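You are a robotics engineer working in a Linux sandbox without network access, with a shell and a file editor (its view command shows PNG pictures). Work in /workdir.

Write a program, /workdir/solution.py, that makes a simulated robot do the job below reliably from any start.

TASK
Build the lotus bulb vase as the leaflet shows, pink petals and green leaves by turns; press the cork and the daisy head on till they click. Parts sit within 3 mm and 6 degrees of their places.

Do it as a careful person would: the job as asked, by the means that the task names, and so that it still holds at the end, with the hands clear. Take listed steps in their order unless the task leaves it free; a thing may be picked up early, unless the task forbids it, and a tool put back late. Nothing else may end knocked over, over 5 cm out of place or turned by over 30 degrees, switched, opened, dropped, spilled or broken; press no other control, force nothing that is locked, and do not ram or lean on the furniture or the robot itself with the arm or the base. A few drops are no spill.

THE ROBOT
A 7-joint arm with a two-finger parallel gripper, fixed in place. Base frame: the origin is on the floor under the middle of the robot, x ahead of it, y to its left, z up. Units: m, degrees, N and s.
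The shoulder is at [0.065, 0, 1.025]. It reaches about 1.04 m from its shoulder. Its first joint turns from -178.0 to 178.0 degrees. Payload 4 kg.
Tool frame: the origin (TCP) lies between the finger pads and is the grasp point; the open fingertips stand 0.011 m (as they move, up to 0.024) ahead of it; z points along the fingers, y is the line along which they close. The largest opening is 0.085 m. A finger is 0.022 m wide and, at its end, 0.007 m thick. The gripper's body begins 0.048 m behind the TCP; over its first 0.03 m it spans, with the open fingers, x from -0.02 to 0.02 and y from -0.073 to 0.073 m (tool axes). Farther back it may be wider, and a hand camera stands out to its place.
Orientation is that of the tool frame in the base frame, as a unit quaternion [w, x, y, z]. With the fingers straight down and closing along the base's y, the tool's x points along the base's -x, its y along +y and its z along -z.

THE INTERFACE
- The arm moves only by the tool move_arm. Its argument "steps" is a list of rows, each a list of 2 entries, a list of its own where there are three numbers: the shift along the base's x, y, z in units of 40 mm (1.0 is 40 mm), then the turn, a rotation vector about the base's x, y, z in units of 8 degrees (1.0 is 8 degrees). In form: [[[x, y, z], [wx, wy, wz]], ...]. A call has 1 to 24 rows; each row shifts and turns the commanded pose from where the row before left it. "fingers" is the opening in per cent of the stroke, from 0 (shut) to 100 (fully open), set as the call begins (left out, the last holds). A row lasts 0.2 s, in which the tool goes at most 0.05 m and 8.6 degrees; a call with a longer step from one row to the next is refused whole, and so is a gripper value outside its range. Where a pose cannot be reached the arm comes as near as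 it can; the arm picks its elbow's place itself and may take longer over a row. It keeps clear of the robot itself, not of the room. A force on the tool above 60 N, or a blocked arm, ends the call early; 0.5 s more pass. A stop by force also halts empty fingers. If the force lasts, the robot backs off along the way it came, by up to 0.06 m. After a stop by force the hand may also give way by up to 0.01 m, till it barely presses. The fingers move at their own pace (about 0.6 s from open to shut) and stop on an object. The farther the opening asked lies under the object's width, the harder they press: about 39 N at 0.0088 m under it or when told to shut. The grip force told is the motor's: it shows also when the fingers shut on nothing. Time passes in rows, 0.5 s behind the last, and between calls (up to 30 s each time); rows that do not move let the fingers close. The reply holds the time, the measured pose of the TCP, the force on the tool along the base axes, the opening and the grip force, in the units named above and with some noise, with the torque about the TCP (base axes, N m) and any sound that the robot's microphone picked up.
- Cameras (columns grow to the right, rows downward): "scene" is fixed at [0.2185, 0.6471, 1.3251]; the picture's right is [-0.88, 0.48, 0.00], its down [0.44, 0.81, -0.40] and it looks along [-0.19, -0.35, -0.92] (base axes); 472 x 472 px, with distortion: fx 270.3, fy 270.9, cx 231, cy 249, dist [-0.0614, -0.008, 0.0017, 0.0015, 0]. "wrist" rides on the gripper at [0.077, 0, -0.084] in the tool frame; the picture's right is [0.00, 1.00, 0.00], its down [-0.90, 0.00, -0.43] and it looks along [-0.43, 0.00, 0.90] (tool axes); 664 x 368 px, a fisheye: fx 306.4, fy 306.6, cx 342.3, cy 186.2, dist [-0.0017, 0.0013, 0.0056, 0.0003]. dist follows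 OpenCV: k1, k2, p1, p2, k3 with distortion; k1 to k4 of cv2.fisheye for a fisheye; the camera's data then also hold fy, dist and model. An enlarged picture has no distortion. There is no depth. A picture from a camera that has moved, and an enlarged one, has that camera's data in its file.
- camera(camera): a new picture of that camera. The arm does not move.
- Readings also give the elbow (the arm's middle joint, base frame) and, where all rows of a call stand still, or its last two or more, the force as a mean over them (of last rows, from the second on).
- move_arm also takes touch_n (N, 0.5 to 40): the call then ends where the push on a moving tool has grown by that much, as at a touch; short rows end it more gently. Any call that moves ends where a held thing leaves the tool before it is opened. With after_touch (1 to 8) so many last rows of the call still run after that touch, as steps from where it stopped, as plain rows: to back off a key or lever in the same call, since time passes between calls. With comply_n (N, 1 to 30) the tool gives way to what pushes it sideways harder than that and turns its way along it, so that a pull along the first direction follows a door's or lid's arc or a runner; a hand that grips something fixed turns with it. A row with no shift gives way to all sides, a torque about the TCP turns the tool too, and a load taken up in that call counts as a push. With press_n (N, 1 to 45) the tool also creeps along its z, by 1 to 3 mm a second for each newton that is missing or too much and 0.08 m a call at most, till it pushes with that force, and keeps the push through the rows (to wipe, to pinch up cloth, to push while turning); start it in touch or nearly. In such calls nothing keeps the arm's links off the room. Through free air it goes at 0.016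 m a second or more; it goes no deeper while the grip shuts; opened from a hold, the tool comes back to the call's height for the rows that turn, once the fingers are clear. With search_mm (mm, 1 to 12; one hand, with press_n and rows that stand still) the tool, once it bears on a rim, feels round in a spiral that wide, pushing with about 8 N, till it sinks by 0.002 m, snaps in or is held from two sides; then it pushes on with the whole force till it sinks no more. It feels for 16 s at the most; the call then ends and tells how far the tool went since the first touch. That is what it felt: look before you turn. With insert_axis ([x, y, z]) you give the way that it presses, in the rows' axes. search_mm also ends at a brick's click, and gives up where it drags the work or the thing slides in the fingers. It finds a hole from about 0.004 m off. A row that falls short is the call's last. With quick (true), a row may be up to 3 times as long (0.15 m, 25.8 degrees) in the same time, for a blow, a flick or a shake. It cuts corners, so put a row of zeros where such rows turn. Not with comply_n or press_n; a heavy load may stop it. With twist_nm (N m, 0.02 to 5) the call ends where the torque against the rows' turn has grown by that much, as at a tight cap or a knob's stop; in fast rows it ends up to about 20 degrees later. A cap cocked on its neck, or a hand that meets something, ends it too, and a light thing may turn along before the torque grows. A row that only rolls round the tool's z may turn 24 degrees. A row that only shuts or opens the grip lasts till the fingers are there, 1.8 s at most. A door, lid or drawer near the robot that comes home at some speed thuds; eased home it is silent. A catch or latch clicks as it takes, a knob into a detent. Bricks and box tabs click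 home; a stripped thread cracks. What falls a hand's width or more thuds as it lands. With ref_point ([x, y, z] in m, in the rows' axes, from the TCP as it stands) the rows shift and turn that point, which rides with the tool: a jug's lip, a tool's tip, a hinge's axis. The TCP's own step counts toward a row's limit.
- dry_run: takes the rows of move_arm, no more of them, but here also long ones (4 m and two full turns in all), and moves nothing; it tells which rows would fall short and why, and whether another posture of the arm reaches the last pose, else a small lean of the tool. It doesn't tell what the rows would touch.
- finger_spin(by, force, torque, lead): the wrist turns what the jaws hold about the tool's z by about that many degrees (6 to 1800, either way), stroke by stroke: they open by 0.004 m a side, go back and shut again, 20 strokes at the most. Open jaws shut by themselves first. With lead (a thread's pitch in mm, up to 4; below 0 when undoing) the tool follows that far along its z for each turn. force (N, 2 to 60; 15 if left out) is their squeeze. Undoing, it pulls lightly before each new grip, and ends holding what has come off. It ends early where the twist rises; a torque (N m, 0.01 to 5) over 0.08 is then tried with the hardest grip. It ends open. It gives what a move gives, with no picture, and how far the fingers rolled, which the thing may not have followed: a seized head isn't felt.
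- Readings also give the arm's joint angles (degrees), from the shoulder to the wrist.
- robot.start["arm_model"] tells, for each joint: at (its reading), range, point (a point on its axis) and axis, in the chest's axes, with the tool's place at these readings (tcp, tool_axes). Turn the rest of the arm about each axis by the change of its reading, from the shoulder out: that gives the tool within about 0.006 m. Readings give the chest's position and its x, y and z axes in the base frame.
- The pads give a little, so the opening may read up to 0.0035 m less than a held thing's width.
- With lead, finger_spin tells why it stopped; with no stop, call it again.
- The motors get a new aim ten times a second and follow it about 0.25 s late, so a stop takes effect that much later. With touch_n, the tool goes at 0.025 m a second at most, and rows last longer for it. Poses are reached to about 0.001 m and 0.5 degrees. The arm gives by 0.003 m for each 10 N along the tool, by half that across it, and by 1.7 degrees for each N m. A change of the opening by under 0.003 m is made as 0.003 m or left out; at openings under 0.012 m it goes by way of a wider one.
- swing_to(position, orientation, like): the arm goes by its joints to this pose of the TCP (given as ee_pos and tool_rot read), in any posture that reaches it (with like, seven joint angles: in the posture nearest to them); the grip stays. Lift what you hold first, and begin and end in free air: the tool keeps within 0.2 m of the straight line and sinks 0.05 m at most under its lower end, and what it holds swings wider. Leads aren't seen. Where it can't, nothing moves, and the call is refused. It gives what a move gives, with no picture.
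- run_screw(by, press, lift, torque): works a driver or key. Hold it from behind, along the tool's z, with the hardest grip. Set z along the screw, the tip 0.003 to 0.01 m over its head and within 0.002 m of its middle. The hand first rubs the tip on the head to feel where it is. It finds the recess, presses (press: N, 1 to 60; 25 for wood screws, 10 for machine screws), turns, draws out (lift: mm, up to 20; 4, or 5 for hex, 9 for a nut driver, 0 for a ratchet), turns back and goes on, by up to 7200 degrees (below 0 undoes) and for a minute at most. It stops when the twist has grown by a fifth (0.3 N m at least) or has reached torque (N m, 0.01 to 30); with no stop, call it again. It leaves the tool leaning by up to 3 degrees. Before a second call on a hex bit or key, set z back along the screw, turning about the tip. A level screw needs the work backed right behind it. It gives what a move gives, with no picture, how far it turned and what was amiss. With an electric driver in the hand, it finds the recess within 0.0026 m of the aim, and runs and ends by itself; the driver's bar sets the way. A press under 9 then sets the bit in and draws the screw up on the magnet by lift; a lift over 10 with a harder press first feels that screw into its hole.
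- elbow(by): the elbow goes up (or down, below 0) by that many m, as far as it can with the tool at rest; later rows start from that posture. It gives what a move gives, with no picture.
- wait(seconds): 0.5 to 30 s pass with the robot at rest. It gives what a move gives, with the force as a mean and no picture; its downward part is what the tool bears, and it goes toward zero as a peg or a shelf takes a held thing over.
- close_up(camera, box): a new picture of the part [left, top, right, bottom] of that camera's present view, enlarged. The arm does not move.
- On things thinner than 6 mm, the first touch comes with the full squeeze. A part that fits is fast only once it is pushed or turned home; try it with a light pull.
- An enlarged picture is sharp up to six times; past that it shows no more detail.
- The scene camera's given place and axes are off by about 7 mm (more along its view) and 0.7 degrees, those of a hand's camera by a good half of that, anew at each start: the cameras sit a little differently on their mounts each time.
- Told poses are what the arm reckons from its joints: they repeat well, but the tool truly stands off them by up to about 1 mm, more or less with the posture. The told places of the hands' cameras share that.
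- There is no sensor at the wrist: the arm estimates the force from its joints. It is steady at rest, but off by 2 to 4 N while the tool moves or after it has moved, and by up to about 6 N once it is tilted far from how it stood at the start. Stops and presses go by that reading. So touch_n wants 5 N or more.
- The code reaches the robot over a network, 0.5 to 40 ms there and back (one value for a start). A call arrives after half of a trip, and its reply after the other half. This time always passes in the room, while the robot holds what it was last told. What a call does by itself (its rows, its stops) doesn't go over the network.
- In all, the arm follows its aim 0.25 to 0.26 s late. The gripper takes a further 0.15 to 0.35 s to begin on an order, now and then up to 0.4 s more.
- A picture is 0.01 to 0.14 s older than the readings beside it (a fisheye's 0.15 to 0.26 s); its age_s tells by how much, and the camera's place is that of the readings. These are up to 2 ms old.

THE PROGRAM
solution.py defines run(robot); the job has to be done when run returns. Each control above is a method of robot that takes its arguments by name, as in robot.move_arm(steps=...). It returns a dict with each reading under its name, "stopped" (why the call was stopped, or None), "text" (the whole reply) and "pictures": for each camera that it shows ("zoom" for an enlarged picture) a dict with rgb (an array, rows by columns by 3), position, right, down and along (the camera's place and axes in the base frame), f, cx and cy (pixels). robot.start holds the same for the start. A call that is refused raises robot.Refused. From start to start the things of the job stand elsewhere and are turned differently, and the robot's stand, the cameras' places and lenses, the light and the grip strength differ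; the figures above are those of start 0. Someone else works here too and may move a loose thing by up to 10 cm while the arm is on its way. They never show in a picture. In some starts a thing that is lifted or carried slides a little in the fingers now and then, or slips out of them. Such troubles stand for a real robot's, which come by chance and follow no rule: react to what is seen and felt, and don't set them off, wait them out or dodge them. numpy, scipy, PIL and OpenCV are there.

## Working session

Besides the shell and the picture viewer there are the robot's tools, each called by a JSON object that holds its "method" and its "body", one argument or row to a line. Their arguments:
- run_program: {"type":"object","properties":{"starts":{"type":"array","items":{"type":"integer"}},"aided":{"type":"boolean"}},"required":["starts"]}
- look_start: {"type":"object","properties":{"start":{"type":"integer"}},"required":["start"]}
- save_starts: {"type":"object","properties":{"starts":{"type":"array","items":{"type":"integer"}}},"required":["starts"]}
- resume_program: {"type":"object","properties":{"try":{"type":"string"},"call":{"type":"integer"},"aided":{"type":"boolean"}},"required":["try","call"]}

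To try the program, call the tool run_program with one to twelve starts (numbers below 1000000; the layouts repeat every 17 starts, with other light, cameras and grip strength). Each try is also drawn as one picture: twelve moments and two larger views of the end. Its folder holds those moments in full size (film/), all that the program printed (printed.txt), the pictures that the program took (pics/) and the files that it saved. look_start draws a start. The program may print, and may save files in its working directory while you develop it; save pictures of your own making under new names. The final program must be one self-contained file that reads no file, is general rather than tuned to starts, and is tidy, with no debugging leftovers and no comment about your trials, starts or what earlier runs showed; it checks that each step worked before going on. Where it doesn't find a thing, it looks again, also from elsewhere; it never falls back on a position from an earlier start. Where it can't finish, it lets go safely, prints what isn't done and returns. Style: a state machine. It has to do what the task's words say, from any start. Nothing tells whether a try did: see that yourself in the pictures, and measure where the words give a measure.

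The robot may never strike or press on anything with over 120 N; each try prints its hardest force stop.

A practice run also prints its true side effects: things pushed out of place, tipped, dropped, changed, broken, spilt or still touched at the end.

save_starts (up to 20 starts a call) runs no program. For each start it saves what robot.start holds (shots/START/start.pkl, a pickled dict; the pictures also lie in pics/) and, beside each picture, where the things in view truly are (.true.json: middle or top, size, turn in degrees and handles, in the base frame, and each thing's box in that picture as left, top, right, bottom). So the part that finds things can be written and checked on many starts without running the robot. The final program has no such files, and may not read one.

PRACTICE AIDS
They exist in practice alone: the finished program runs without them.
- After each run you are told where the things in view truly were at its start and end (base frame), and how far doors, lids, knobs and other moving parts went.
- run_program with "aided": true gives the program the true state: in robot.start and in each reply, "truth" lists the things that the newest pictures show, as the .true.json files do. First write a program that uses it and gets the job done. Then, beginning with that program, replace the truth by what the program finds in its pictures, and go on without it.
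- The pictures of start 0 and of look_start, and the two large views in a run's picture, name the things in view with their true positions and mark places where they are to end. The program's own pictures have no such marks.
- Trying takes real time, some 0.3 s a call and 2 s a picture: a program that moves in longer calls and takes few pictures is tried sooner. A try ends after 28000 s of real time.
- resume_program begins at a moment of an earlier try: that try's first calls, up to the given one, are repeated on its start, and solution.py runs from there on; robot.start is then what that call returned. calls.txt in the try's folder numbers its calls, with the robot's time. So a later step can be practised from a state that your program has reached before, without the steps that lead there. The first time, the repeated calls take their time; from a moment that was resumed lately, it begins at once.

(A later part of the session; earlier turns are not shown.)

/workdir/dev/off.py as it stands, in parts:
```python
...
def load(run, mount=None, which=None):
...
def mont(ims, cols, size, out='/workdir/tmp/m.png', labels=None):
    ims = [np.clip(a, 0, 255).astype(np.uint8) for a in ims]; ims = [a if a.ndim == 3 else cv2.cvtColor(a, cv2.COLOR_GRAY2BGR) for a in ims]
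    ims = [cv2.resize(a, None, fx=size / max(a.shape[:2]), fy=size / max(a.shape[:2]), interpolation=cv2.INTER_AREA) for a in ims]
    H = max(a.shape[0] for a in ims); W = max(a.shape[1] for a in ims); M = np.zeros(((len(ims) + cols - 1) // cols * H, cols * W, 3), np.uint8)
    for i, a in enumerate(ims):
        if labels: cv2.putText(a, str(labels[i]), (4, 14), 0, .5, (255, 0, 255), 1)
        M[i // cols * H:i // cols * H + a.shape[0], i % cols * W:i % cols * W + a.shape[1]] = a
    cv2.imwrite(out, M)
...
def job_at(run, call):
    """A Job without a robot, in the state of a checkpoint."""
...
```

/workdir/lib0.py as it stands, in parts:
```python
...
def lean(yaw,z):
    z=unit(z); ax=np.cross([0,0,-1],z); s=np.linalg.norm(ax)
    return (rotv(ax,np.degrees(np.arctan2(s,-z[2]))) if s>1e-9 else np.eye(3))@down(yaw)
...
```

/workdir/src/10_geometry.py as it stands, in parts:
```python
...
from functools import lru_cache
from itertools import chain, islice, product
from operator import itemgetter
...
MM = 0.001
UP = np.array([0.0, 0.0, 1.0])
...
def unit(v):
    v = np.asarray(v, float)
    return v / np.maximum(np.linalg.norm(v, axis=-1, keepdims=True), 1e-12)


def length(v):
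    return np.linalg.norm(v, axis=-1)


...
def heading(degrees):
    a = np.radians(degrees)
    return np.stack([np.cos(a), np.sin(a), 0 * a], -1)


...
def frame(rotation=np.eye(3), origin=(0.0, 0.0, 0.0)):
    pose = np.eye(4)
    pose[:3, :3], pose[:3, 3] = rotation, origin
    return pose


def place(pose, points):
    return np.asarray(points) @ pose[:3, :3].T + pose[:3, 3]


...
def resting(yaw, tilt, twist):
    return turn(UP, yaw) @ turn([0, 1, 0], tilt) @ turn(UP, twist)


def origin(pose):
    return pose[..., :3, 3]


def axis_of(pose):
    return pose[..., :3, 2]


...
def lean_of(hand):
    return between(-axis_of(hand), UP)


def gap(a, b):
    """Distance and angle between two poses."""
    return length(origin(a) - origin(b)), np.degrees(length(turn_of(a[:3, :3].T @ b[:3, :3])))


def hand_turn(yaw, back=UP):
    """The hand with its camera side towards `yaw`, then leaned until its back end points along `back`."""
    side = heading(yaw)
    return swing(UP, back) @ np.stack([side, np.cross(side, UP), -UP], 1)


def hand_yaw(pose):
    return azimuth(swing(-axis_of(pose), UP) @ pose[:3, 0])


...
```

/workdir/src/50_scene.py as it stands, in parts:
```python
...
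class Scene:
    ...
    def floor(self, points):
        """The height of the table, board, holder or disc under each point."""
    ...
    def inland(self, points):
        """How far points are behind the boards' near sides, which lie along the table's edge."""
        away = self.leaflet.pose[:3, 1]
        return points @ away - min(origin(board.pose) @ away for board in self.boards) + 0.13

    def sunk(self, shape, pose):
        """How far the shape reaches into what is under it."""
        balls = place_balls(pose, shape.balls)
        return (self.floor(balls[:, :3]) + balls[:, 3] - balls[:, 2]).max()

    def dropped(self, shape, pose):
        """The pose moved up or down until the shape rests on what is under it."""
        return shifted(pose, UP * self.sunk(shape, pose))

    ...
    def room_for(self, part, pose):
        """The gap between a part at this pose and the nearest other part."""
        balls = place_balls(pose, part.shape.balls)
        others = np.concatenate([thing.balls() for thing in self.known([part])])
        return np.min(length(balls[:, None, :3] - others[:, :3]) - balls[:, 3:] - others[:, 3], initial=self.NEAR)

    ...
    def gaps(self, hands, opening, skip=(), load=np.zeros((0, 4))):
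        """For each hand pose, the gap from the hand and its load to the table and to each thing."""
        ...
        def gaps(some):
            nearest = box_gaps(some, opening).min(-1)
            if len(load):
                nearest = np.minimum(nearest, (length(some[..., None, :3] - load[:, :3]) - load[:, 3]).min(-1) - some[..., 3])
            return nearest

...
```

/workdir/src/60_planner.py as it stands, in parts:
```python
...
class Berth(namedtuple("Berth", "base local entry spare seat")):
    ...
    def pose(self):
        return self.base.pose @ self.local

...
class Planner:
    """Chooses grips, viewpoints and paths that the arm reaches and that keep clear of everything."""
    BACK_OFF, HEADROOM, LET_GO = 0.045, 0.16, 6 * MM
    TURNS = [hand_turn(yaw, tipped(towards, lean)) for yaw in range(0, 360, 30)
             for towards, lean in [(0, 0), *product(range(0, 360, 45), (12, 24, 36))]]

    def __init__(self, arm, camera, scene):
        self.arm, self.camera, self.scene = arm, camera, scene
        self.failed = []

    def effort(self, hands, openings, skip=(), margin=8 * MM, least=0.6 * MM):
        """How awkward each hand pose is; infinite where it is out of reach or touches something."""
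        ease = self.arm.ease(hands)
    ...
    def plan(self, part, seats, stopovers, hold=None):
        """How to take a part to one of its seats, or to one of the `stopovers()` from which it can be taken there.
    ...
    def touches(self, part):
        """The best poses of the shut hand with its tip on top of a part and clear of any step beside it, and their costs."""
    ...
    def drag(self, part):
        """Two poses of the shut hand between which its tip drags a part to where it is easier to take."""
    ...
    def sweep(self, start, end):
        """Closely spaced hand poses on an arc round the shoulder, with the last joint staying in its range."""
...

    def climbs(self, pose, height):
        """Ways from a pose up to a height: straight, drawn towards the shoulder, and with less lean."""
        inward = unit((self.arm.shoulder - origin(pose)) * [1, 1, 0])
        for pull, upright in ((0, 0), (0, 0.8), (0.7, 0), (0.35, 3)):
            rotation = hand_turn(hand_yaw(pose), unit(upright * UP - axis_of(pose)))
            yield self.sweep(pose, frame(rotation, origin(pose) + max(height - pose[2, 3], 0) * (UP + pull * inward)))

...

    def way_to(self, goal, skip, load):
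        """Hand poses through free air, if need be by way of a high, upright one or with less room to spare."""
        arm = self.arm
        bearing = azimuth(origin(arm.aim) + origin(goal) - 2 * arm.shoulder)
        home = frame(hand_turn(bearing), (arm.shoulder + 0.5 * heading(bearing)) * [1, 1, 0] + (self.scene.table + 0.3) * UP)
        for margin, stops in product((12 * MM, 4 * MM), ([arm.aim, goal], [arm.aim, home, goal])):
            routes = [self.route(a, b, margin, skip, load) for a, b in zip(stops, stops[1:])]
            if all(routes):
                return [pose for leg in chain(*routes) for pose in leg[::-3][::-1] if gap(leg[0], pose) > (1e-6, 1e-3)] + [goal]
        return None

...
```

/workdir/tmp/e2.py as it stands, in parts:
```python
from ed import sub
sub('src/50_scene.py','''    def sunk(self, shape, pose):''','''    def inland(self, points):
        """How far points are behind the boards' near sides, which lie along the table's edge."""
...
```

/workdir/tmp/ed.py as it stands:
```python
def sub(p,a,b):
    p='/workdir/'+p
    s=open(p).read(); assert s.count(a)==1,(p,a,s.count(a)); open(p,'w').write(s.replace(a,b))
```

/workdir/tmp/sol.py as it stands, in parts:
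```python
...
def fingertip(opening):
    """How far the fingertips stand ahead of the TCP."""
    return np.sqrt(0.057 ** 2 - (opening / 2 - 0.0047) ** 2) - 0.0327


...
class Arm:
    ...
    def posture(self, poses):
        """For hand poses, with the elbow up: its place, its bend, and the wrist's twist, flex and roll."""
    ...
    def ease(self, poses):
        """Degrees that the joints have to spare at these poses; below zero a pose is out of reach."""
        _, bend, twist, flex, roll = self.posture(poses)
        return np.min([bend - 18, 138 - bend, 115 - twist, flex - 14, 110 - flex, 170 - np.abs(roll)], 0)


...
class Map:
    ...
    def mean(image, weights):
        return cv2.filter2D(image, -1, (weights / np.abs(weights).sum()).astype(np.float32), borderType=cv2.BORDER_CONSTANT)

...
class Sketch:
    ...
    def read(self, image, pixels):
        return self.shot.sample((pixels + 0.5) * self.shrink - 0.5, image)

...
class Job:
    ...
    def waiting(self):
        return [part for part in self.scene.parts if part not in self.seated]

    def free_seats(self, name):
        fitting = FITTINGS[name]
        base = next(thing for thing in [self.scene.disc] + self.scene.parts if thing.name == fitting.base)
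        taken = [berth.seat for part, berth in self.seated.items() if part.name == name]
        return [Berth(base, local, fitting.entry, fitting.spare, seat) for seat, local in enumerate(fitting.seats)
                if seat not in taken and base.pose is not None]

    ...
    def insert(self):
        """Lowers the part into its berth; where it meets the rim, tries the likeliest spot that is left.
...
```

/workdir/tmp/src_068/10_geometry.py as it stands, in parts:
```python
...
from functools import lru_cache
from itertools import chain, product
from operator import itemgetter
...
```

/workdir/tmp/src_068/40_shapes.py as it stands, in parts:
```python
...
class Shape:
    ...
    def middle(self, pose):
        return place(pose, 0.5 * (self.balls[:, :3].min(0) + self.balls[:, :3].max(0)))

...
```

```bash
cd /workdir && sed -n 30,165p src/10_geometry.py
```

```text
class OutOfGrasp(Setback):
    """No grip fits a part where it lies."""


class Shoved(Setback):
    """The disc or a board does not show where it was."""


# ---------------------------------------------------------------------------------- geometry

def unit(v):
    v = np.asarray(v, float)
    return v / np.maximum(np.linalg.norm(v, axis=-1, keepdims=True), 1e-12)


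def length(v):
    return np.linalg.norm(v, axis=-1)


def wrap(degrees):
    return (degrees + 180.0) % 360.0 - 180.0


def heading(degrees):
    a = np.radians(degrees)
    return np.stack([np.cos(a), np.sin(a), 0 * a], -1)


def azimuth(v):
    return np.degrees(np.arctan2(v[..., 1], v[..., 0]))


def between(a, b):
    return np.degrees(np.arccos(np.clip((unit(a) * unit(b)).sum(-1), -1, 1)))


def tipped(towards, degrees):
    """The upward direction, tipped by some degrees towards an azimuth."""
    a = np.radians(degrees)
    return np.cos(a) * UP + np.sin(a) * heading(towards)


def spin(vector):
    return Rotation.from_rotvec(vector).as_matrix()


def turn(axis, degrees):
    return spin(unit(axis) * np.radians(degrees))


def turn_of(matrix):
    return Rotation.from_matrix(matrix).as_rotvec()


def swing(a, b):
    """The shortest turn that brings direction a onto direction b."""
    axis = np.cross(a, b)
    if length(axis) < 1e-9:
        axis = np.cross(a, [0.6, 0.8, 0.1])
    return turn(axis, between(a, b))


def frame(rotation=np.eye(3), origin=(0.0, 0.0, 0.0)):
    pose = np.eye(4)
    pose[:3, :3], pose[:3, 3] = rotation, origin
    return pose


def place(pose, points):
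    return np.asarray(points) @ pose[:3, :3].T + pose[:3, 3]


def place_balls(pose, balls):
    return np.c_[place(pose, balls[:, :3]), balls[:, 3]]


def shifted(pose, by):
    return frame(pose[:3, :3], pose[:3, 3] + by)


def along(pose, by):
    return shifted(pose, by * axis_of(pose))


def yawed(degrees, at=(0.0, 0.0, 0.0)):
    return frame(turn(UP, degrees), at)


def level(pose):
    return frame(origin=origin(pose))


def resting(yaw, tilt, twist):
    return turn(UP, yaw) @ turn([0, 1, 0], tilt) @ turn(UP, twist)


def origin(pose):
    return pose[..., :3, 3]


def axis_of(pose):
    return pose[..., :3, 2]


def tilt_of(pose):
    return between(axis_of(pose), UP)


def lean_of(hand):
    return between(-axis_of(hand), UP)


def gap(a, b):
    """Distance and angle between two poses."""
    return length(origin(a) - origin(b)), np.degrees(length(turn_of(a[:3, :3].T @ b[:3, :3])))


def hand_turn(yaw, back=UP):
    """The hand with its camera side towards `yaw`, then leaned until its back end points along `back`."""
    side = heading(yaw)
    return swing(UP, back) @ np.stack([side, np.cross(side, UP), -UP], 1)


def hand_yaw(pose):
    return azimuth(swing(-axis_of(pose), UP) @ pose[:3, 0])


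def hand_at(rotation, point, ahead, aside=0.0):
    """The hand's pose that has `point` this far ahead of the TCP and towards the camera side."""
    return frame(rotation, point - ahead * rotation[:, 2] - aside * rotation[:, 0])
```

```bash
cd /workdir/tmp && python3 - <<'E'
s=open('/workdir/src/60_planner.py').read()
a=s.index('    def climbs(self, pose, height):'); b=s.index('    def way_to(self, goal, skip, load):')
s=s[:a]+'''    def climbed(self, pose, height, pull, upright):
        """The hand raised to a height, drawn towards the shoulder by a share of the rise, and with less lean."""
        inward = unit((self.arm.shoulder - origin(pose)) * [1, 1, 0])
        rotation = hand_turn(hand_yaw(pose), unit(upright * UP - axis_of(pose)))
        return frame(rotation, origin(pose) + max(height - pose[2, 3], 0) * (UP + pull * inward))

    def peril(self, hands, load):
        """How long a way through these hand poses is, with a load counting for more the higher and the nearer the edge it is."""
        corners = origin(np.array(hands) @ frame(origin=load[:, :3].mean(0)))
        points = np.linspace(corners[:-1], corners[1:], 8)
        weights = 0.04 + np.exp(-(self.scene.inland(points) + 0.03) / (0.015 + 0.25 * (points[..., 2] - self.scene.table)))
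        return weights.mean(0) @ [max(distance, angle / 200) for distance, angle in map(gap, hands, hands[1:])]

    def route(self, start, goal, margin, skip, load):
        """A clear way up, across and down, as a list of legs; a load is kept low and over the table, an empty hand high."""
        ends = np.array([start, goal])
        needed = np.minimum(self.scene.gaps(ends, self.arm.opening, skip, load).min(0) - 0.7 * MM, margin)
        lowest = self.scene.table + (0 if len(load) or gap(start, goal)[0] < 0.04 else self.HEADROOM)

        def clear(leg):
            return (self.arm.ease(leg).min() > min(self.arm.ease(ends).min(), 0) - 3 and
                    (self.scene.gaps(leg, self.arm.opening, skip, load) > needed).all())

        @lru_cache(None)
        def top(end, height, climb):
            return self.climbed(ends[end], height, *climb)

        @lru_cache(None)
        def rise(end, height, climb):
            leg = self.sweep(ends[end], top(end, height, climb))
            return leg if clear(leg) else None

        heights = max(origin(ends)[:, 2].min(), lowest) + np.arange(0, 0.3, 0.025)
        choices = [((0, height, up), (1, height, down)) for height, up, down in product(heights, self.CLIMBS, self.CLIMBS)]
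        if len(load):
            choices.sort(key=lambda choice: self.peril([start, top(*choice[0]), top(*choice[1]), goal], load))
        for up, down in choices:
            if rise(*up) is not None and rise(*down) is not None:
                across = self.sweep(top(*up), top(*down))
                if clear(across):
                    return [rise(*up), across, rise(*down)[::-1]]
        return []

'''+s[b:]
s=s.replace('''    BACK_OFF, HEADROOM, LET_GO = 0.045, 0.16, 6 * MM
''','''    BACK_OFF, HEADROOM, LET_GO = 0.045, 0.16, 6 * MM
    CLIMBS = (0, 0), (0, 0.8), (0.7, 0), (0.35, 3)
''')
open('/workdir/src/60_planner.py','w').write(s)
from ed import sub
sub('src/10_geometry.py','chain, islice, product','chain, product')
E
cd ..; python3 tmp/routes.py runs/065_start11[4-6] & python3 tmp/routes.py runs/065_start119 runs/065_start12[016]; wait
```

```text
065_start119 large 99|99|199 z46 n13 t0.2; bulb 271|199|199 z112 n8 t0.5; small 99|99|199 z145 n18 t1.6; cork 173|143|204 z153 n20 t1.1 <<<; petal 168|168|193 z147 n13 t1.3; petal 93|93|205 z148 n15 t2.0; petal 174|117|127 z98 n18 t1.0; petal 86|86|271 z148 n22 t2.2; leaf 91|63|155 z112 n16 t1.8 <<<; leaf 170|147|147 z87 n15 t0.6; leaf 89|89|243 z87 n13 t0.5; leaf 165|165|251 z112 n27 t3.4; stem 219|199|199 z192 n12 t1.5; daisy -4|-8|181 z224 n82 t5.1; daisy -7|-7|187 z224 n37 t5.5
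065_start114 large 83|83|186 z67 n9 t0.8; bulb 189|181|186 z114 n9 t0.4; small 85|85|186 z146 n14 t1.5; cork 254|176|176 z153 n11 t1.4; petal 196|149|186 z147 n13 t1.3 <<<; petal 113|89|186 z147 n15 t2.1 <<<; petal 117|117|258 z147 n23 t2.6; petal 193|113|113 z99 n21 t2.1; leaf 195|195|234 z87 n14 t0.4; leaf 197|88|138 z137 n47 t10.8 <<<; leaf 115|115|234 z161 n18 t2.5; leaf 116|116|137 z87 n15 t0.6; stem 204|186|186 z192 n12 t1.4; daisy 13|13|163 z225 n9 t0.1
065_start115 large 88|88|157 z46 n7 t0.1; bulb* 369|46|46 z122 n33 t2.5; small 84|84|159 z145 n14 t1.5; cork 223|150|150 z153 n19 t0.8; petal 102|102|172 z96 n8 t0.3; petal 183|144|144 z197 n19 t3.1; petal 183|87|87 z97 n19 t0.9; petal 103|103|229 z122 n19 t1.2; leaf 182|120|120 z87 n12 t0.4; leaf 103|88|101 z112 n19 t2.0; leaf 183|183|196 z112 n29 t3.5; leaf 104|104|214 z112 n25 t1.8; stem 204|157|157 z193 n12 t1.5; daisy 2|2|130 z225 n10 t0.2
065_start120 large 124|124|198 z46 n7 t0.1; bulb 229|198|198 z114 n8 t0.3; small 130|130|197 z144 n13 t1.1; cork* 342|100|100 z131 n32 t5.5; petal 90|90|185 z75 n6 t0.3; petal 170|170|269 z122 n19 t1.4; petal 170|170|210 z197 n17 t3.3; petal 89|89|127 z123 n19 t1.7; leaf 169|125|142 z87 n16 t0.8 <<<; leaf 169|169|254 z112 n29 t3.3; leaf 90|90|253 z136 n18 t2.3; leaf 90|90|238 z87 n13 t0.4; stem 251|198|198 z192 n13 t1.6; daisy 177|168|168 z224 n14 t2.0
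065_start116 large 84|84|149 z46 n7 t0.1; bulb* 363|110|110 z121 n30 t3.8; small 84|84|148 z145 n13 t1.4; cork 9|9|136 z152 n10 t1.2; petal 201|158|158 z172 n36 t7.6; petal 204|158|158 z172 n16 t2.1; petal 124|124|139 z97 n8 t0.4; petal 120|69|69 z149 n21 t2.6; leaf 202|107|107 z187 n49 t11.7; leaf 122|122|203 z112 n30 t2.7; leaf 200|190|190 z87 n31 t1.0; leaf 122|77|94 z87 n16 t1.0 <<<; stem 205|148|148 z192 n13 t1.7; daisy -7|-7|130 z225 n13 t0.1
065_start121 large 96|96|158 z46 n8 t0.2; bulb* 372|99|99 z122 n32 t2.9; small 85|85|157 z145 n13 t1.3; cork 17|17|150 z152 n16 t1.1; petal 210|154|154 z196 n21 t3.3; petal 133|125|161 z98 n8 t0.4; petal 213|85|85 z147 n23 t2.9; petal 130|130|230 z122 n21 t1.9; leaf 132|104|107 z160 n18 t3.0; leaf 211|95|112 z88 n14 t0.7 <<<; leaf 209|208|208 z64 n12 t0.3; leaf 131|131|203 z137 n30 t4.3; stem 201|156|156 z193 n13 t1.3; daisy 10|10|131 z225 n9 t0.1
065_start126 large 81|81|175 z46 n7 t0.1; bulb* 341|53|53 z122 n26 t1.1; small 85|85|175 z145 n23 t2.1; cork 6|6|185 z153 n14 t0.3; petal 169|169|170 z197 n20 t2.5; petal 100|100|180 z75 n6 t0.3; petal 180|103|103 z98 n21 t0.8; petal 84|84|247 z125 n25 t1.8; leaf 174|93|123 z135 n17 t2.6 <<<; leaf 94|94|130 z64 n10 t0.2; leaf 164|164|227 z64 n13 t0.1; leaf 90|90|230 z162 n44 t6.2; stem 206|143|175 z192 n12 t0.9 <<<; daisy 3|3|194 z224 n11 t0.1
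```

```bash
cd /workdir/tmp && cat > e3.py <<'E'
from ed import sub
sub('src/60_planner.py','''        corners = origin(np.array(hands) @ frame(origin=load[:, :3].mean(0)))''','''        corners, rolls = origin(hands @ frame(origin=load[:, :3].mean(0))), self.arm.posture(hands)[4]''')
sub('src/60_planner.py','''[max(distance, angle / 200) for distance, angle in map(gap, hands, hands[1:])]''','''np.maximum(length(np.diff(corners, axis=0)), np.abs(np.diff(rolls)) / 200)''')
sub('src/60_planner.py','''self.peril([start, top(*choice[0]), top(*choice[1]), goal], load)''','''self.peril(np.array([start, top(*choice[0]), top(*choice[1]), goal]), load)''')
sub('src/60_planner.py','''                    (self.scene.gaps(leg, self.arm.opening, skip, load) > needed).all())''','''                    all((self.scene.gaps(hands, self.arm.opening, skip, load) > needed).all() for hands in (leg[::-7], leg)))''')
E
python3 e3.py; cd ..; python3 tmp/routes.py runs/065_start11[4-6] & python3 tmp/routes.py runs/065_start119 runs/065_start12[016]; wait
```

```text
065_start119 large 99|99|199 z46 n13 t0.1; bulb 271|199|199 z112 n8 t0.7; small 99|99|199 z145 n18 t2.0; cork 173|143|204 z153 n20 t1.2 <<<; petal 168|168|193 z147 n13 t0.9; petal 93|93|205 z148 n15 t1.0; petal 174|126|127 z98 n19 t0.5; petal 86|86|271 z148 n22 t1.2; leaf 91|63|155 z112 n16 t0.8 <<<; leaf 170|147|147 z87 n15 t0.2; leaf 89|89|243 z87 n13 t0.6; leaf 165|165|251 z112 n28 t0.9; stem 219|199|199 z192 n12 t1.7; daisy -4|-36|181 z224 n40 t1.7 <<<; daisy -7|-7|187 z224 n37 t1.3
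065_start114 large 83|83|186 z67 n9 t1.0; bulb 189|181|186 z114 n9 t0.5; small 85|85|186 z146 n14 t1.8; cork 254|176|176 z153 n11 t1.3; petal 196|149|186 z148 n13 t0.8 <<<; petal 113|89|186 z147 n15 t1.0 <<<; petal 117|117|258 z147 n23 t1.0; petal 193|113|113 z99 n21 t0.6; leaf 195|195|234 z85 n14 t0.5; leaf 197|88|138 z137 n47 t2.7 <<<; leaf 115|115|234 z161 n18 t1.3; leaf 116|116|137 z87 n15 t0.4; stem 204|186|186 z192 n12 t1.8; daisy 13|13|163 z225 n9 t0.1
065_start115 large 88|88|157 z46 n7 t0.1; bulb* 369|46|46 z122 n33 t1.0; small 84|84|159 z145 n13 t1.8; cork 223|150|150 z153 n19 t0.8; petal 102|102|172 z97 n9 t0.5; petal 183|144|144 z198 n19 t1.8; petal 183|87|87 z98 n19 t0.7; petal 103|103|229 z122 n19 t1.3; leaf 182|120|120 z87 n12 t0.4; leaf 103|88|101 z112 n19 t0.8; leaf 183|183|196 z112 n29 t1.4; leaf 104|104|214 z112 n25 t0.8; stem 204|157|157 z193 n12 t1.7; daisy 2|2|130 z225 n10 t0.2
065_start120 large 124|124|198 z46 n7 t0.1; bulb 229|198|198 z114 n8 t0.5; small 130|130|197 z144 n13 t2.0; cork* 342|100|100 z135 n36 t1.5; petal 90|90|185 z75 n6 t0.3; petal 170|170|269 z122 n19 t0.5; petal 170|170|210 z197 n17 t1.8; petal 89|89|127 z123 n20 t1.2; leaf 169|125|142 z87 n16 t0.3 <<<; leaf 169|169|254 z112 n29 t1.3; leaf 90|90|253 z136 n18 t1.4; leaf 90|90|238 z86 n12 t0.6; stem 251|198|198 z192 n13 t1.4; daisy 177|168|168 z224 n14 t1.7
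065_start116 large 84|84|149 z46 n7 t0.1; bulb* 363|110|110 z121 n30 t1.1; small 84|84|148 z145 n13 t2.0; cork 9|9|136 z152 n10 t1.3; petal 201|158|158 z172 n37 t2.0; petal 204|158|158 z172 n16 t1.3; petal 124|124|139 z98 n8 t0.3; petal 120|69|69 z150 n22 t1.9; leaf 202|107|107 z187 n49 t3.2; leaf 122|122|203 z112 n30 t0.9; leaf 200|190|190 z87 n31 t0.5; leaf 122|77|94 z87 n16 t0.5 <<<; stem 205|148|148 z192 n13 t2.0; daisy -7|-7|130 z225 n13 t0.1
065_start121 large 96|96|158 z46 n8 t0.1; bulb* 372|99|99 z122 n32 t0.6; small 85|85|157 z145 n13 t1.2; cork 17|17|150 z152 n16 t2.2; petal 210|154|154 z197 n21 t1.4; petal 133|133|161 z98 n8 t0.4; petal 213|85|85 z147 n24 t1.2; petal 130|130|230 z122 n21 t0.7; leaf 132|100|107 z162 n22 t1.9; leaf 211|95|112 z88 n14 t0.6 <<<; leaf 209|208|208 z64 n12 t0.3; leaf 131|131|203 z137 n30 t1.5; stem 201|156|156 z193 n13 t1.7; daisy 10|10|131 z225 n9 t0.2
065_start126 large 81|81|175 z46 n7 t0.1; bulb* 341|53|53 z122 n26 t0.6; small 85|85|175 z145 n23 t1.4; cork 6|6|185 z153 n14 t0.6; petal 169|169|170 z197 n20 t1.1; petal 100|100|180 z75 n6 t0.3; petal 180|103|103 z98 n21 t0.3; petal 84|84|247 z123 n23 t0.7; leaf 174|123|123 z162 n22 t1.5; leaf 94|94|130 z64 n10 t0.2; leaf 164|164|227 z64 n13 t0.2; leaf 90|90|230 z164 n46 t2.5; stem 206|143|175 z192 n12 t1.2 <<<; daisy 3|3|194 z224 n11 t0.1
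```

```bash
cd /workdir/tmp && cat > e4.py <<'E'
from ed import sub
sub('src/50_scene.py','''        away = self.leaflet.pose[:3, 1]
''','''        axes = np.array([thing.pose[:3, 1] for thing in [self.leaflet] + self.boards])
        away = unit(np.sign(axes @ axes[0]) @ axes)
''')
E
python3 e4.py; cd ..; python3 story.py runs/066_start207 | cut -c1-600; grep -n "RECOVER\|study\|DRAG" runs/066_start207/log.txt | tail -32 | cut -c1-200; ls runs/066_start207/ck*
```

```text
== runs/066_start207
290:DRAG petal #423 cpu 172
296:   study petal True 1.04/0.58 [442.9 214.6 761.4] axis az -12 tilt 90.1 x tilt 96.9 sunk 0.5 from [444. 233. 761.] shots [90, 91, 92] cpu 186
359:RECOVER petal #516 cpu 216 the hand did not get where it should (injected)
363:   study petal True 1.06/0.57 [451.6 265.1 760.7] axis az -98 tilt 90.0 x tilt 98.2 sunk 1.4 from [506. 269. 806.] shots [104, 105, 106] cpu 221
364:   study petal True 1.07/0.51 [451.7 265.2 760.7] axis az -98 tilt 90.2 x tilt 94.4 sunk 0.9 from [452. 265. 761.] shots [107, 108, 109] cpu 226
367:RECOVER petal #539 cpu 228 there is no way to move the petal
368:DRAG petal #539 cpu 228
374:   study petal True 1.04/0.62 [460.8 250.6 760.8] axis az -98 tilt 90.2 x tilt 93.7 sunk 0.7 from [464. 245. 761.] shots [110, 111, 112] cpu 240
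389:RECOVER petal #573 cpu 244 the hand did not get where it should (stopped in row 8: the held thing left the tool; the commanded pose is now the measured one)
393:   study petal True 1.06/0.60 [461.8 288.6 775.4] axis az 26 tilt 69.9 x tilt 87.9 sunk 0.4 from [456. 266. 764.] shots [114, 115, 116] cpu 249
394:   study petal True 1.06/0.50 [461.6 288.4 775.7] axis az 26 tilt 70.0 x tilt 88.3 sunk 0.0 from [462. 289. 775.] shots [117, 118, 119] cpu 253
456:RECOVER petal #663 cpu 260 there is no way to move the petal
457:DRAG petal #663 cpu 260
458:RECOVER petal #663 cpu 268 there is no way to drag the petal
461:   study petal True 0.96/0.77 [526.8 293.6 783.9] axis az -44 tilt 90.1 x tilt 64.1 sunk 1.2 from [527. 293. 787.] shots [130, 131, 132] cpu 275
464:RECOVER petal #677 cpu 276 there is no way to move the petal
465:DRAG petal #677 cpu 276
466:RECOVER petal #677 cpu 281 there is no way to drag the petal
469:   study petal True 0.96/0.73 [526.8 293.6 784. ] axis az -44 tilt 90.3 x tilt 62.9 sunk 1.2 from [527. 294. 784.] shots [133, 134, 135] cpu 285
472:RECOVER petal #689 cpu 286 there is no way to move the petal
473:DRAG petal #689 cpu 286
474:RECOVER petal #689 cpu 291 there is no way to drag the petal
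477:   study petal True 0.94/0.49 [527.1 293.4 784.3] axis az -44 tilt 90.6 x tilt 60.5 sunk 1.3 from [527. 294. 784.] shots [136, 137, 138] cpu 296
480:RECOVER petal #702 cpu 297 there is no way to move the petal
481:DRAG petal #702 cpu 297
482:RECOVER petal #702 cpu 304 there is no way to drag the petal
485:   study petal True 0.95/0.68 [527.  293.8 783.8] axis az -44 tilt 90.2 x tilt 62.2 sunk 1.6 from [527. 293. 784.] shots [139, 140, 141] cpu 308
488:RECOVER petal #716 cpu 310 there is no way to move the petal
489:DRAG petal #716 cpu 310
490:RECOVER petal #716 cpu 314 there is no way to drag the petal
493:   study petal True 0.94/0.58 [527.2 293.5 784. ] axis az -44 tilt 90.6 x tilt 61.4 sunk 1.5 from [527. 294. 784.] shots [142, 143, 144] cpu 318
496:RECOVER petal #729 cpu 319 there is no way to move the petal
runs/066_start207/ck046.pkl
runs/066_start207/ck071.pkl
runs/066_start207/ck090.pkl
runs/066_start207/ck120.pkl
runs/066_start207/ck150.pkl
runs/066_start207/ck214.pkl
runs/066_start207/ck253.pkl
runs/066_start207/ck270.pkl
runs/066_start207/ck290.pkl
runs/066_start207/ck304.pkl
runs/066_start207/ck325.pkl
runs/066_start207/ck328.pkl
runs/066_start207/ck339.pkl
runs/066_start207/ck342.pkl
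runs/066_start207/ck353.pkl
runs/066_start207/ck368.pkl
runs/066_start207/ck388.pkl
runs/066_start207/ck403.pkl
runs/066_start207/ck423.pkl
runs/066_start207/ck433.pkl
runs/066_start207/ck443.pkl
runs/066_start207/ck504.pkl
runs/066_start207/ck519.pkl
runs/066_start207/ck539.pkl
runs/066_start207/ck548.pkl
runs/066_start207/ck559.pkl
runs/066_start207/ck576.pkl
runs/066_start207/ck596.pkl
runs/066_start207/ck663.pkl
runs/066_start207/ck666.pkl
runs/066_start207/ck677.pkl
runs/066_start207/ck680.pkl
runs/066_start207/ck689.pkl
runs/066_start207/ck692.pkl
runs/066_start207/ck702.pkl
runs/066_start207/ck705.pkl
runs/066_start207/ck716.pkl
runs/066_start207/ck719.pkl
runs/066_start207/ck729.pklTraceback (most recent call last):
  File "/workdir/story.py", line 5, in <module>
    for l in open(f'/workdir/runs/{run}/log.txt'):
             ~~~~^^^^^^^^^^^^^^^^^^^^^^^^^^^^^^^^
FileNotFoundError: [Errno 2] No such file or directory: '/workdir/runs/runs/066_start207/log.txt'
```

```bash
cd /workdir && cat > tmp/v207.py <<'E'
import sys; sys.path.insert(0,'/workdir/dev')
from off import *
run='runs/066_start207'
job=job_at(run,677); sc=job.scene
sh=load(run,job.camera.mount,[130,131,132])
mont([s.rgb[:,:,::-1] for s in sh.values()],3,440)
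part=[p for p in job.waiting() if p.pose is not None and p.name=='petal']
print([(p.name,p.shape.middle(p.pose)) for p in part], origin(sc.disc.pose))
p=min(part,key=lambda p:length(origin(p.pose)-origin(sc.disc.pose)))
h,c=job.planner.touches(p); print(c, lean_of(h)); print(sc.room_for(p,p.pose), sc.sunk(p.shape,p.pose))
E
python3 tmp/v207.py; sed -n '/^class Stick/,/^class /p' src/40_shapes.py
```

```text
[('petal', array([0.53, 0.29, 0.78]))] [0.55 0.32 0.78]
[inf inf inf inf inf inf inf inf inf inf inf inf inf inf inf inf inf inf inf inf inf inf inf inf] [ 0. 12. 24. 36. 12. 24. 36. 12. 24. 36. 12. 24. 36. 12. 24. 36. 12. 24. 36. 12. 24. 36. 12. 24.]
-0.001983087241526307 0.001154260859105749
class Stick(Shape):
    """A petal or leaf: x across its width, y through its thickness, z from its foot to its tip."""
    turns = np.array([0, 180])
    rests, patch = [(0, 90, 10), (2.7, 90, 10), (90, 90, 0)], (0, 16, 0.08)

    def __init__(self, size, tint, colour, sunk=0):
        self.tint = tint
        self.above = lru_cache(None)(lambda sunk: Stick(size, tint, colour, sunk))
        self.marks = [(colour, MM * np.array(list(product((-5, 0, 5), [0], np.linspace(16, size - 14, 6)))))]
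        side = ([(9, sunk)] if sunk else [(7.4, 0), (9, 1.6)]) + [(9, size - 32), (7.8, size - 21), (5.5, size - 10.5), (0, size)]
        self.corners = np.array([(x, 0, z) for x, z in side + [(-x, z) for x, z in side[-2::-1]]]) * [0.99, 1, 1] * MM
        widths, heights = zip(*side)
        self.balls = np.array([(share * (np.interp(z, heights, widths) - 1), 0, z, 1)
                               for z in np.linspace(1, size - 2, size // 5) for share in (-1, 0, 1)]) * MM

    def outline(self, eye):
        front = np.array([0, np.sign(eye[1]) * MM, 0])
        pieces = []
        for a, b in zip(self.corners, np.roll(self.corners, -1, 0)):
            outward = unit(np.cross([0, 1, 0], b - a))
            face = -front if outward @ (eye - a) > 0 else front
            pieces.append(line(a + face, b + face, outward, 0.6 * MM if a[2] == b[2] else 1.5 * MM))
        return joined(pieces)

    def allow_corners(self, *heights):
        """Adds the grips for a stick that lies on one face, with a corner of the fingertips reaching past the other.

        Where there is no room under the stick, the corners are pressed on the floor, which holds less well.
        """
        deep = [(slant, 5, 1.0) for slant in (-60, -50, -40, -30, -15, 15, 30, 45)]
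        shallow = [(-40, -1, 7.0), (-25, -1, 3.0), (-12, -1, 3.5), (12, -1, 3.5), (25, -1, 3.0), (40, -1, 7.0)]
        for height, (slant, depth, cost), sign in product(heights, deep + shallow, (-1, 1)):
            rotation = turn(UP, 90) @ turn([0, 1, 0], sign * (90 + slant)) @ hand_turn(0)
            down = np.array([0, -sign * MM, 0])
            hand = hand_at(rotation, height * MM * UP + depth * down, fingertip(18 * MM), np.sign(sign * slant) * 11 * MM)
            self.add_grip(hand, 18, cost + abs(height - heights[0]) / 20, 7 * down @ rotation * (depth < 0))


class Slots(Shape):
```

View /workdir/tmp/m.png

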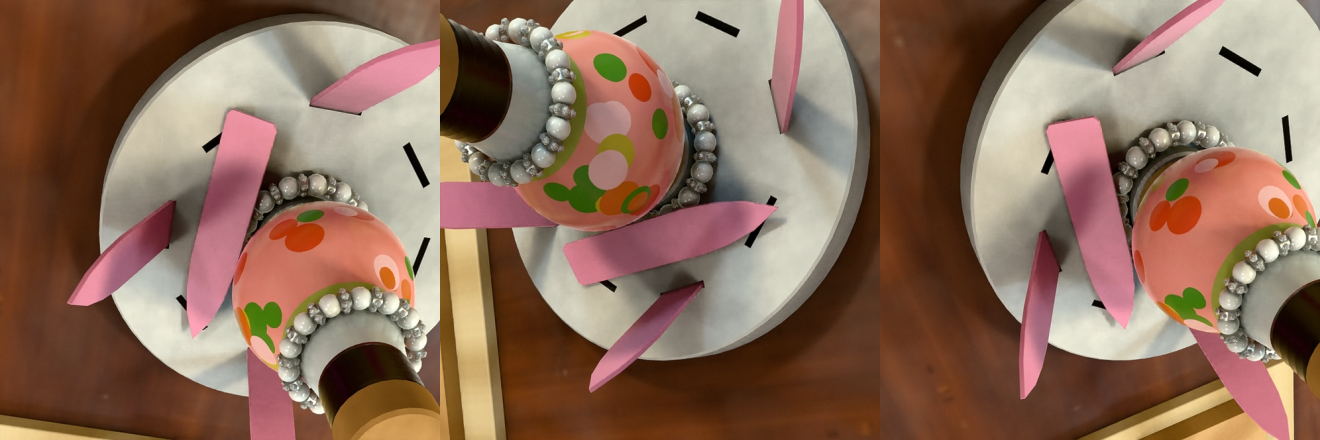

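```bash
cd /workdir && sed -n '/^PITCHES/,$p' src/40_shapes.py | tail -42; sed -n '/^class Shape/,/^class Lathe/p' src/40_shapes.py
```

```text
PITCHES = np.arange(-170, 181, 10)
GLOBE = [(30 * np.cos(a), 41.5 + 30 * np.sin(a)) for a in np.radians(np.arange(-55, 41, 0.5))]

BULB = Lathe([(11, 0), (12, 1.5), (12, 10), (17, 10), (17, 12), (15, 12), (15, 15.5)] + GLOBE +
             [(19, 69), (16.2, 76), (14.4, 83), (13.4, 88), (12.9, 91), (12.9, 108.4), (12.2, 110)],
             [(11, 0), (17, 10), (12.2, 110), (9.8, 110)], [(0, 0, 0), (0, 0, 10), (105, 0, 0)],
             [(SALMON, core(20, 32, 51)), (BLACK, core(5, 102))], (0, 31, 0.15))
BULB.allow(100, 26, [8], [-20, -10, 0, 10, 20])
BULB.allow(41.5, 60, [8, 13], PITCHES, cost=0.5)

CORK = Lathe([(8, 0), (9.4, 2.5), (9.4, 10), (13.5, 10), (13.5, 20.8), (12.5, 22)],
             [(8, 0), (13.5, 10), (12.5, 22), (3.5, 22)], [(0, 0, 0), (67, 0, 0), (90, 0, 0), (180, 0, 0)],
             [(TAN, np.r_[core(6, 4), core(10, 13, 19)])], (0, 12, 0.4))
CORK.allow(16, 27, [3, 4.5], PITCHES)
CORK.allow(15, 27, [3], [-150, -140, -130, -50, -40, 40, 50, 130, 140, 150], asides=(-6, 6))

STEM = Lathe([(2, 0), (2, 33), (4, 33), (6.5, 36.8), (6.5, 47), (4, 50), (2, 50), (2, 67), (3, 67), (4.5, 70), (2, 70), (2, 78)],
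             [(2, 0), (6.5, 47), (4.5, 70), (2, 78)], [(0, 0, 12), (83, 0, 0), (95, 0, 0)],
             [(STEM_GREEN, np.r_[core(4, 39, 45), core(0.5, 22, 62)])], (0, 8, 0.35))
STEM.tint = greenness
STEM.allow(42, 13, [3, 7], PITCHES, asides=(-6, 0, 6))

DAISY = Daisy()
DAISY.allow(15, 17, [3.2], [0])
DAISY.allow(15, 17, [2], [-10, 10], cost=0.2)
DAISY.allow(3, 14, [2, 4], PITCHES[np.abs(PITCHES) > 90], asides=(-7.5, 0, 7.5))

LARGE_RING, SMALL_RING = Ring(23.5, 3.8, 15), Ring(18.5, 3.0, 14)
LARGE_RING.allow(0, 54.6, [3.0], [0])
SMALL_RING.allow(0, 43, [2.2, 4], [0])

PETAL, LEAF = Stick(88, pinkness, PINK), Stick(66, greenness, LEAF_GREEN)
PETAL.allow(40, 18, [6], np.arange(-30, 31, 5), side=90)
LEAF.allow(30, 18, [6], np.arange(-30, 31, 5), side=90)
LEAF.allow(30, 18, [4], np.arange(-20, 21, 5), asides=(-6, 6), side=90)
PETAL.allow_corners(44, 55, 28, 12)
LEAF.allow_corners(33, 22, 10)

DISC = Disc()
BRIDGE = np.array([-28.75, -45, 16]) * MM  # the middle of a stick that lies across the inner rails of the trimmings board
PETAL_BOARD = Board([(0, 0, 200, 130, 18)], product((-75, -25, 25, 75), (-40, 40), [18]))
TRIMMINGS_BOARD = Board([(0, 70, 220, 70, 20)] + [(x, -45, 6, 60, 15) for x in (-76.7, -53.3, -4.2, 14.2)])
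class Shape:
    """What a thing looks like, what room it takes and how it may be held.

    `outline(eye)` gives the edge points seen from a place, their tangents, and directions out of the shape.
    `balls` and `solids` fill it, `turns` leave it the same to the fingers, and `rests` are the ways in which it
    may lie about: its tilt, its turn about its own axis, and how deep it stands in a holder.  From its `topples` it
    falls into a rest.  `marks` are sets of points inside it with the colour that shows there; it is noticed by a
    `patch` of the first colour (inner radius, outer radius, and the least share of it that has this colour).
    """
    tint, marks, patch = None, (), None
    balls, solids = np.zeros((0, 4)), ()
    turns, spins, tilts = np.arange(360), [0], range(0, 181, 15)
    grips, rests, topples, mouths = (), (), (), ()

    def marks_from(self, eye):
        return self.marks

    def above(self, sunk):
        """The shape as it shows when it stands this deep in a holder."""
        return self

    def middle(self, pose):
        return place(pose, 0.5 * (self.balls[:, :3].min(0) + self.balls[:, :3].max(0)))

    def extent(self):
        return (length(self.balls[:, :3] - self.middle(frame())) + self.balls[:, 3]).max()

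    def twin(self, pose, like):
        """Of the poses that differ from `pose` only by one of the shape's turns, the nearest to `like`."""
        twins = pose @ np.array([yawed(angle) for angle in self.turns])
        return twins[(twins[:, :3, :3] * like[:3, :3]).sum((1, 2)).argmax()]

    def allow(self, height, width, depths, pitches, asides=(0,), side=0, cost=0.0):
        """Adds the grips across `width` at this height for which the hand clears the shape."""
        for depth, pitch, aside in product(depths, pitches, asides):
            rotation = turn(UP, side) @ turn([0, 1, 0], pitch) @ hand_turn(0)
            hand = hand_at(rotation, height * MM * UP, fingertip(width * MM) - depth * MM, aside * MM)
            gaps = box_gaps(place_balls(inverse(hand), self.balls), width * MM)
            if gaps[:, :2].min() > -0.6 * MM and gaps[:, 2:].min() > -0.1 * MM:
                awkward = min(abs(pitch) / 45, 1.6) ** 2 + 0.5 * (1 - depth / max(depths)) + abs(aside) / 10
                self.add_grip(hand, width, cost + awkward)

    def add_grip(self, hand, width, cost, sink=np.zeros(3)):
        """A grip costs more where the camera sees the held part end on, or square from the side."""
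        view = between(origin(hand @ NOMINAL_MOUNT), UP)
        self.grips += (Grip(hand, width * MM, cost + np.interp(view, (0, 20, 55, 80), (2, 0, 0, 1.5)), sink),)


class Lathe(Shape):
```

```bash
cd /workdir && cat > tmp/mc_disc.py <<'E'
import sys; sys.path.insert(0,'/workdir/dev')
from off import *
run,call,name,seed,N=sys.argv[1],int(sys.argv[2]),sys.argv[3],int(sys.argv[4]),int(sys.argv[5])
job=job_at(run,call); sc=job.scene; pl=job.planner; rng=np.random.default_rng(seed)
ps=[p for p in job.waiting() if p.name==name and p.pose is not None]
part=job.part=min(ps,key=lambda p:length(origin(p.pose)-origin(sc.disc.pose)))
print('seated',len(job.seated))
def attempt(tag):
    t=time.time()
    try: p=pl.plan(part,job.free_seats(name),job.stopovers); r='grip'
    except OutOfGrasp:
        try:
            a,b=pl.drag(part); d=origin(b)-origin(a); r='drag %.0f mm lean %.0f off-middle %.0f'%(length(d)*1e3,lean_of(a),1e3*length((place(a,fingertip(0)*UP)-part.shape.middle(part.pose))[:2]))
        except Setback: r='NONE'
    print(tag,r,'%.0fs'%(time.time()-t),flush=True)
if seed==0: attempt('as is')
n=0
while n<N:
    r=rng.uniform(.03,.11); az=rng.uniform(0,360); yaw=rng.uniform(0,360)
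    pose=frame(resting(yaw,90,90),origin(sc.disc.pose)+r*heading(az))@frame(origin=-part.shape.middle(frame()))
    pose=sc.dropped(part.shape,pose)
    if sc.room_for(part,pose)<-.0005: continue
    if abs(sc.floor(part.shape.middle(pose)[None])[0]+.001-part.shape.middle(pose)[2])>.002: continue
    part.pose=pose; n+=1
    attempt('r%3.0f az%4.0f yaw%4.0f z%.0f'%(r*1e3,az,yaw,part.shape.middle(pose)[2]*1e3))
E
ls runs/065_start119/ck* | tr '\n' ' '; python3 tmp/mc_disc.py runs/066_start207 677 petal 0 12 > tmp/a.txt & python3 tmp/mc_disc.py runs/065_start119 440 leaf 1 14 > tmp/b.txt; wait; cat tmp/a.txt tmp/b.txt
```

```text
runs/065_start119/ck048.pkl runs/065_start119/ck080.pkl runs/065_start119/ck111.pkl runs/065_start119/ck138.pkl runs/065_start119/ck187.pkl runs/065_start119/ck220.pkl runs/065_start119/ck249.pkl runs/065_start119/ck280.pkl runs/065_start119/ck314.pkl runs/065_start119/ck349.pkl runs/065_start119/ck383.pkl runs/065_start119/ck419.pkl runs/065_start119/ck450.pkl runs/065_start119/ck484.pkl runs/065_start119/ck494.pkl runs/065_start119/ck507.pkl runs/065_start119/ck560.pkl seated 7
as is NONE 11s
r 99 az  12 yaw 263 z761 grip 2s
r 44 az 311 yaw 195 z782 drag 80 mm lean 24 off-middle 5 9s
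r 54 az 152 yaw  10 z782 grip 3s
r 85 az 140 yaw  49 z761 drag 80 mm lean 36 off-middle 9 8s
r 88 az 189 yaw 112 z761 drag 25 mm lean 0 off-middle 8 13s
r 69 az 320 yaw 336 z782 NONE 11s
r 59 az 206 yaw 116 z782 drag 80 mm lean 0 off-middle 5 19s
r 49 az 316 yaw  21 z782 drag 80 mm lean 24 off-middle 12 7s
r 57 az  54 yaw 162 z782 grip 2s
r 94 az  83 yaw  19 z761 grip 2s
r 62 az  71 yaw  33 z782 grip 3s
r 38 az 226 yaw 334 z782 NONE 11s
seated 11
r 71 az 342 yaw  52 z781 drag 25 mm lean 12 off-middle 20 11s
r 96 az 147 yaw 198 z761 drag 25 mm lean 12 off-middle 5 9s
r 32 az 271 yaw 194 z781 NONE 11s
r 56 az 284 yaw 109 z781 grip 2s
r 66 az  48 yaw 145 z781 NONE 17s
r 52 az 175 yaw 353 z781 NONE 10s
r107 az 261 yaw 195 z761 grip 3s
r 52 az  58 yaw 349 z781 NONE 10s
r 71 az  42 yaw 224 z781 drag 25 mm lean 36 off-middle 9 10s
r 92 az 221 yaw 330 z761 grip 3s
r 71 az 184 yaw 271 z781 drag 50 mm lean 36 off-middle 15 17s
r 45 az  29 yaw 308 z781 drag 80 mm lean 24 off-middle 4 8s
r 52 az   3 yaw 232 z781 drag 80 mm lean 12 off-middle 13 7s
r 47 az 230 yaw 290 z781 NONE 9s
```

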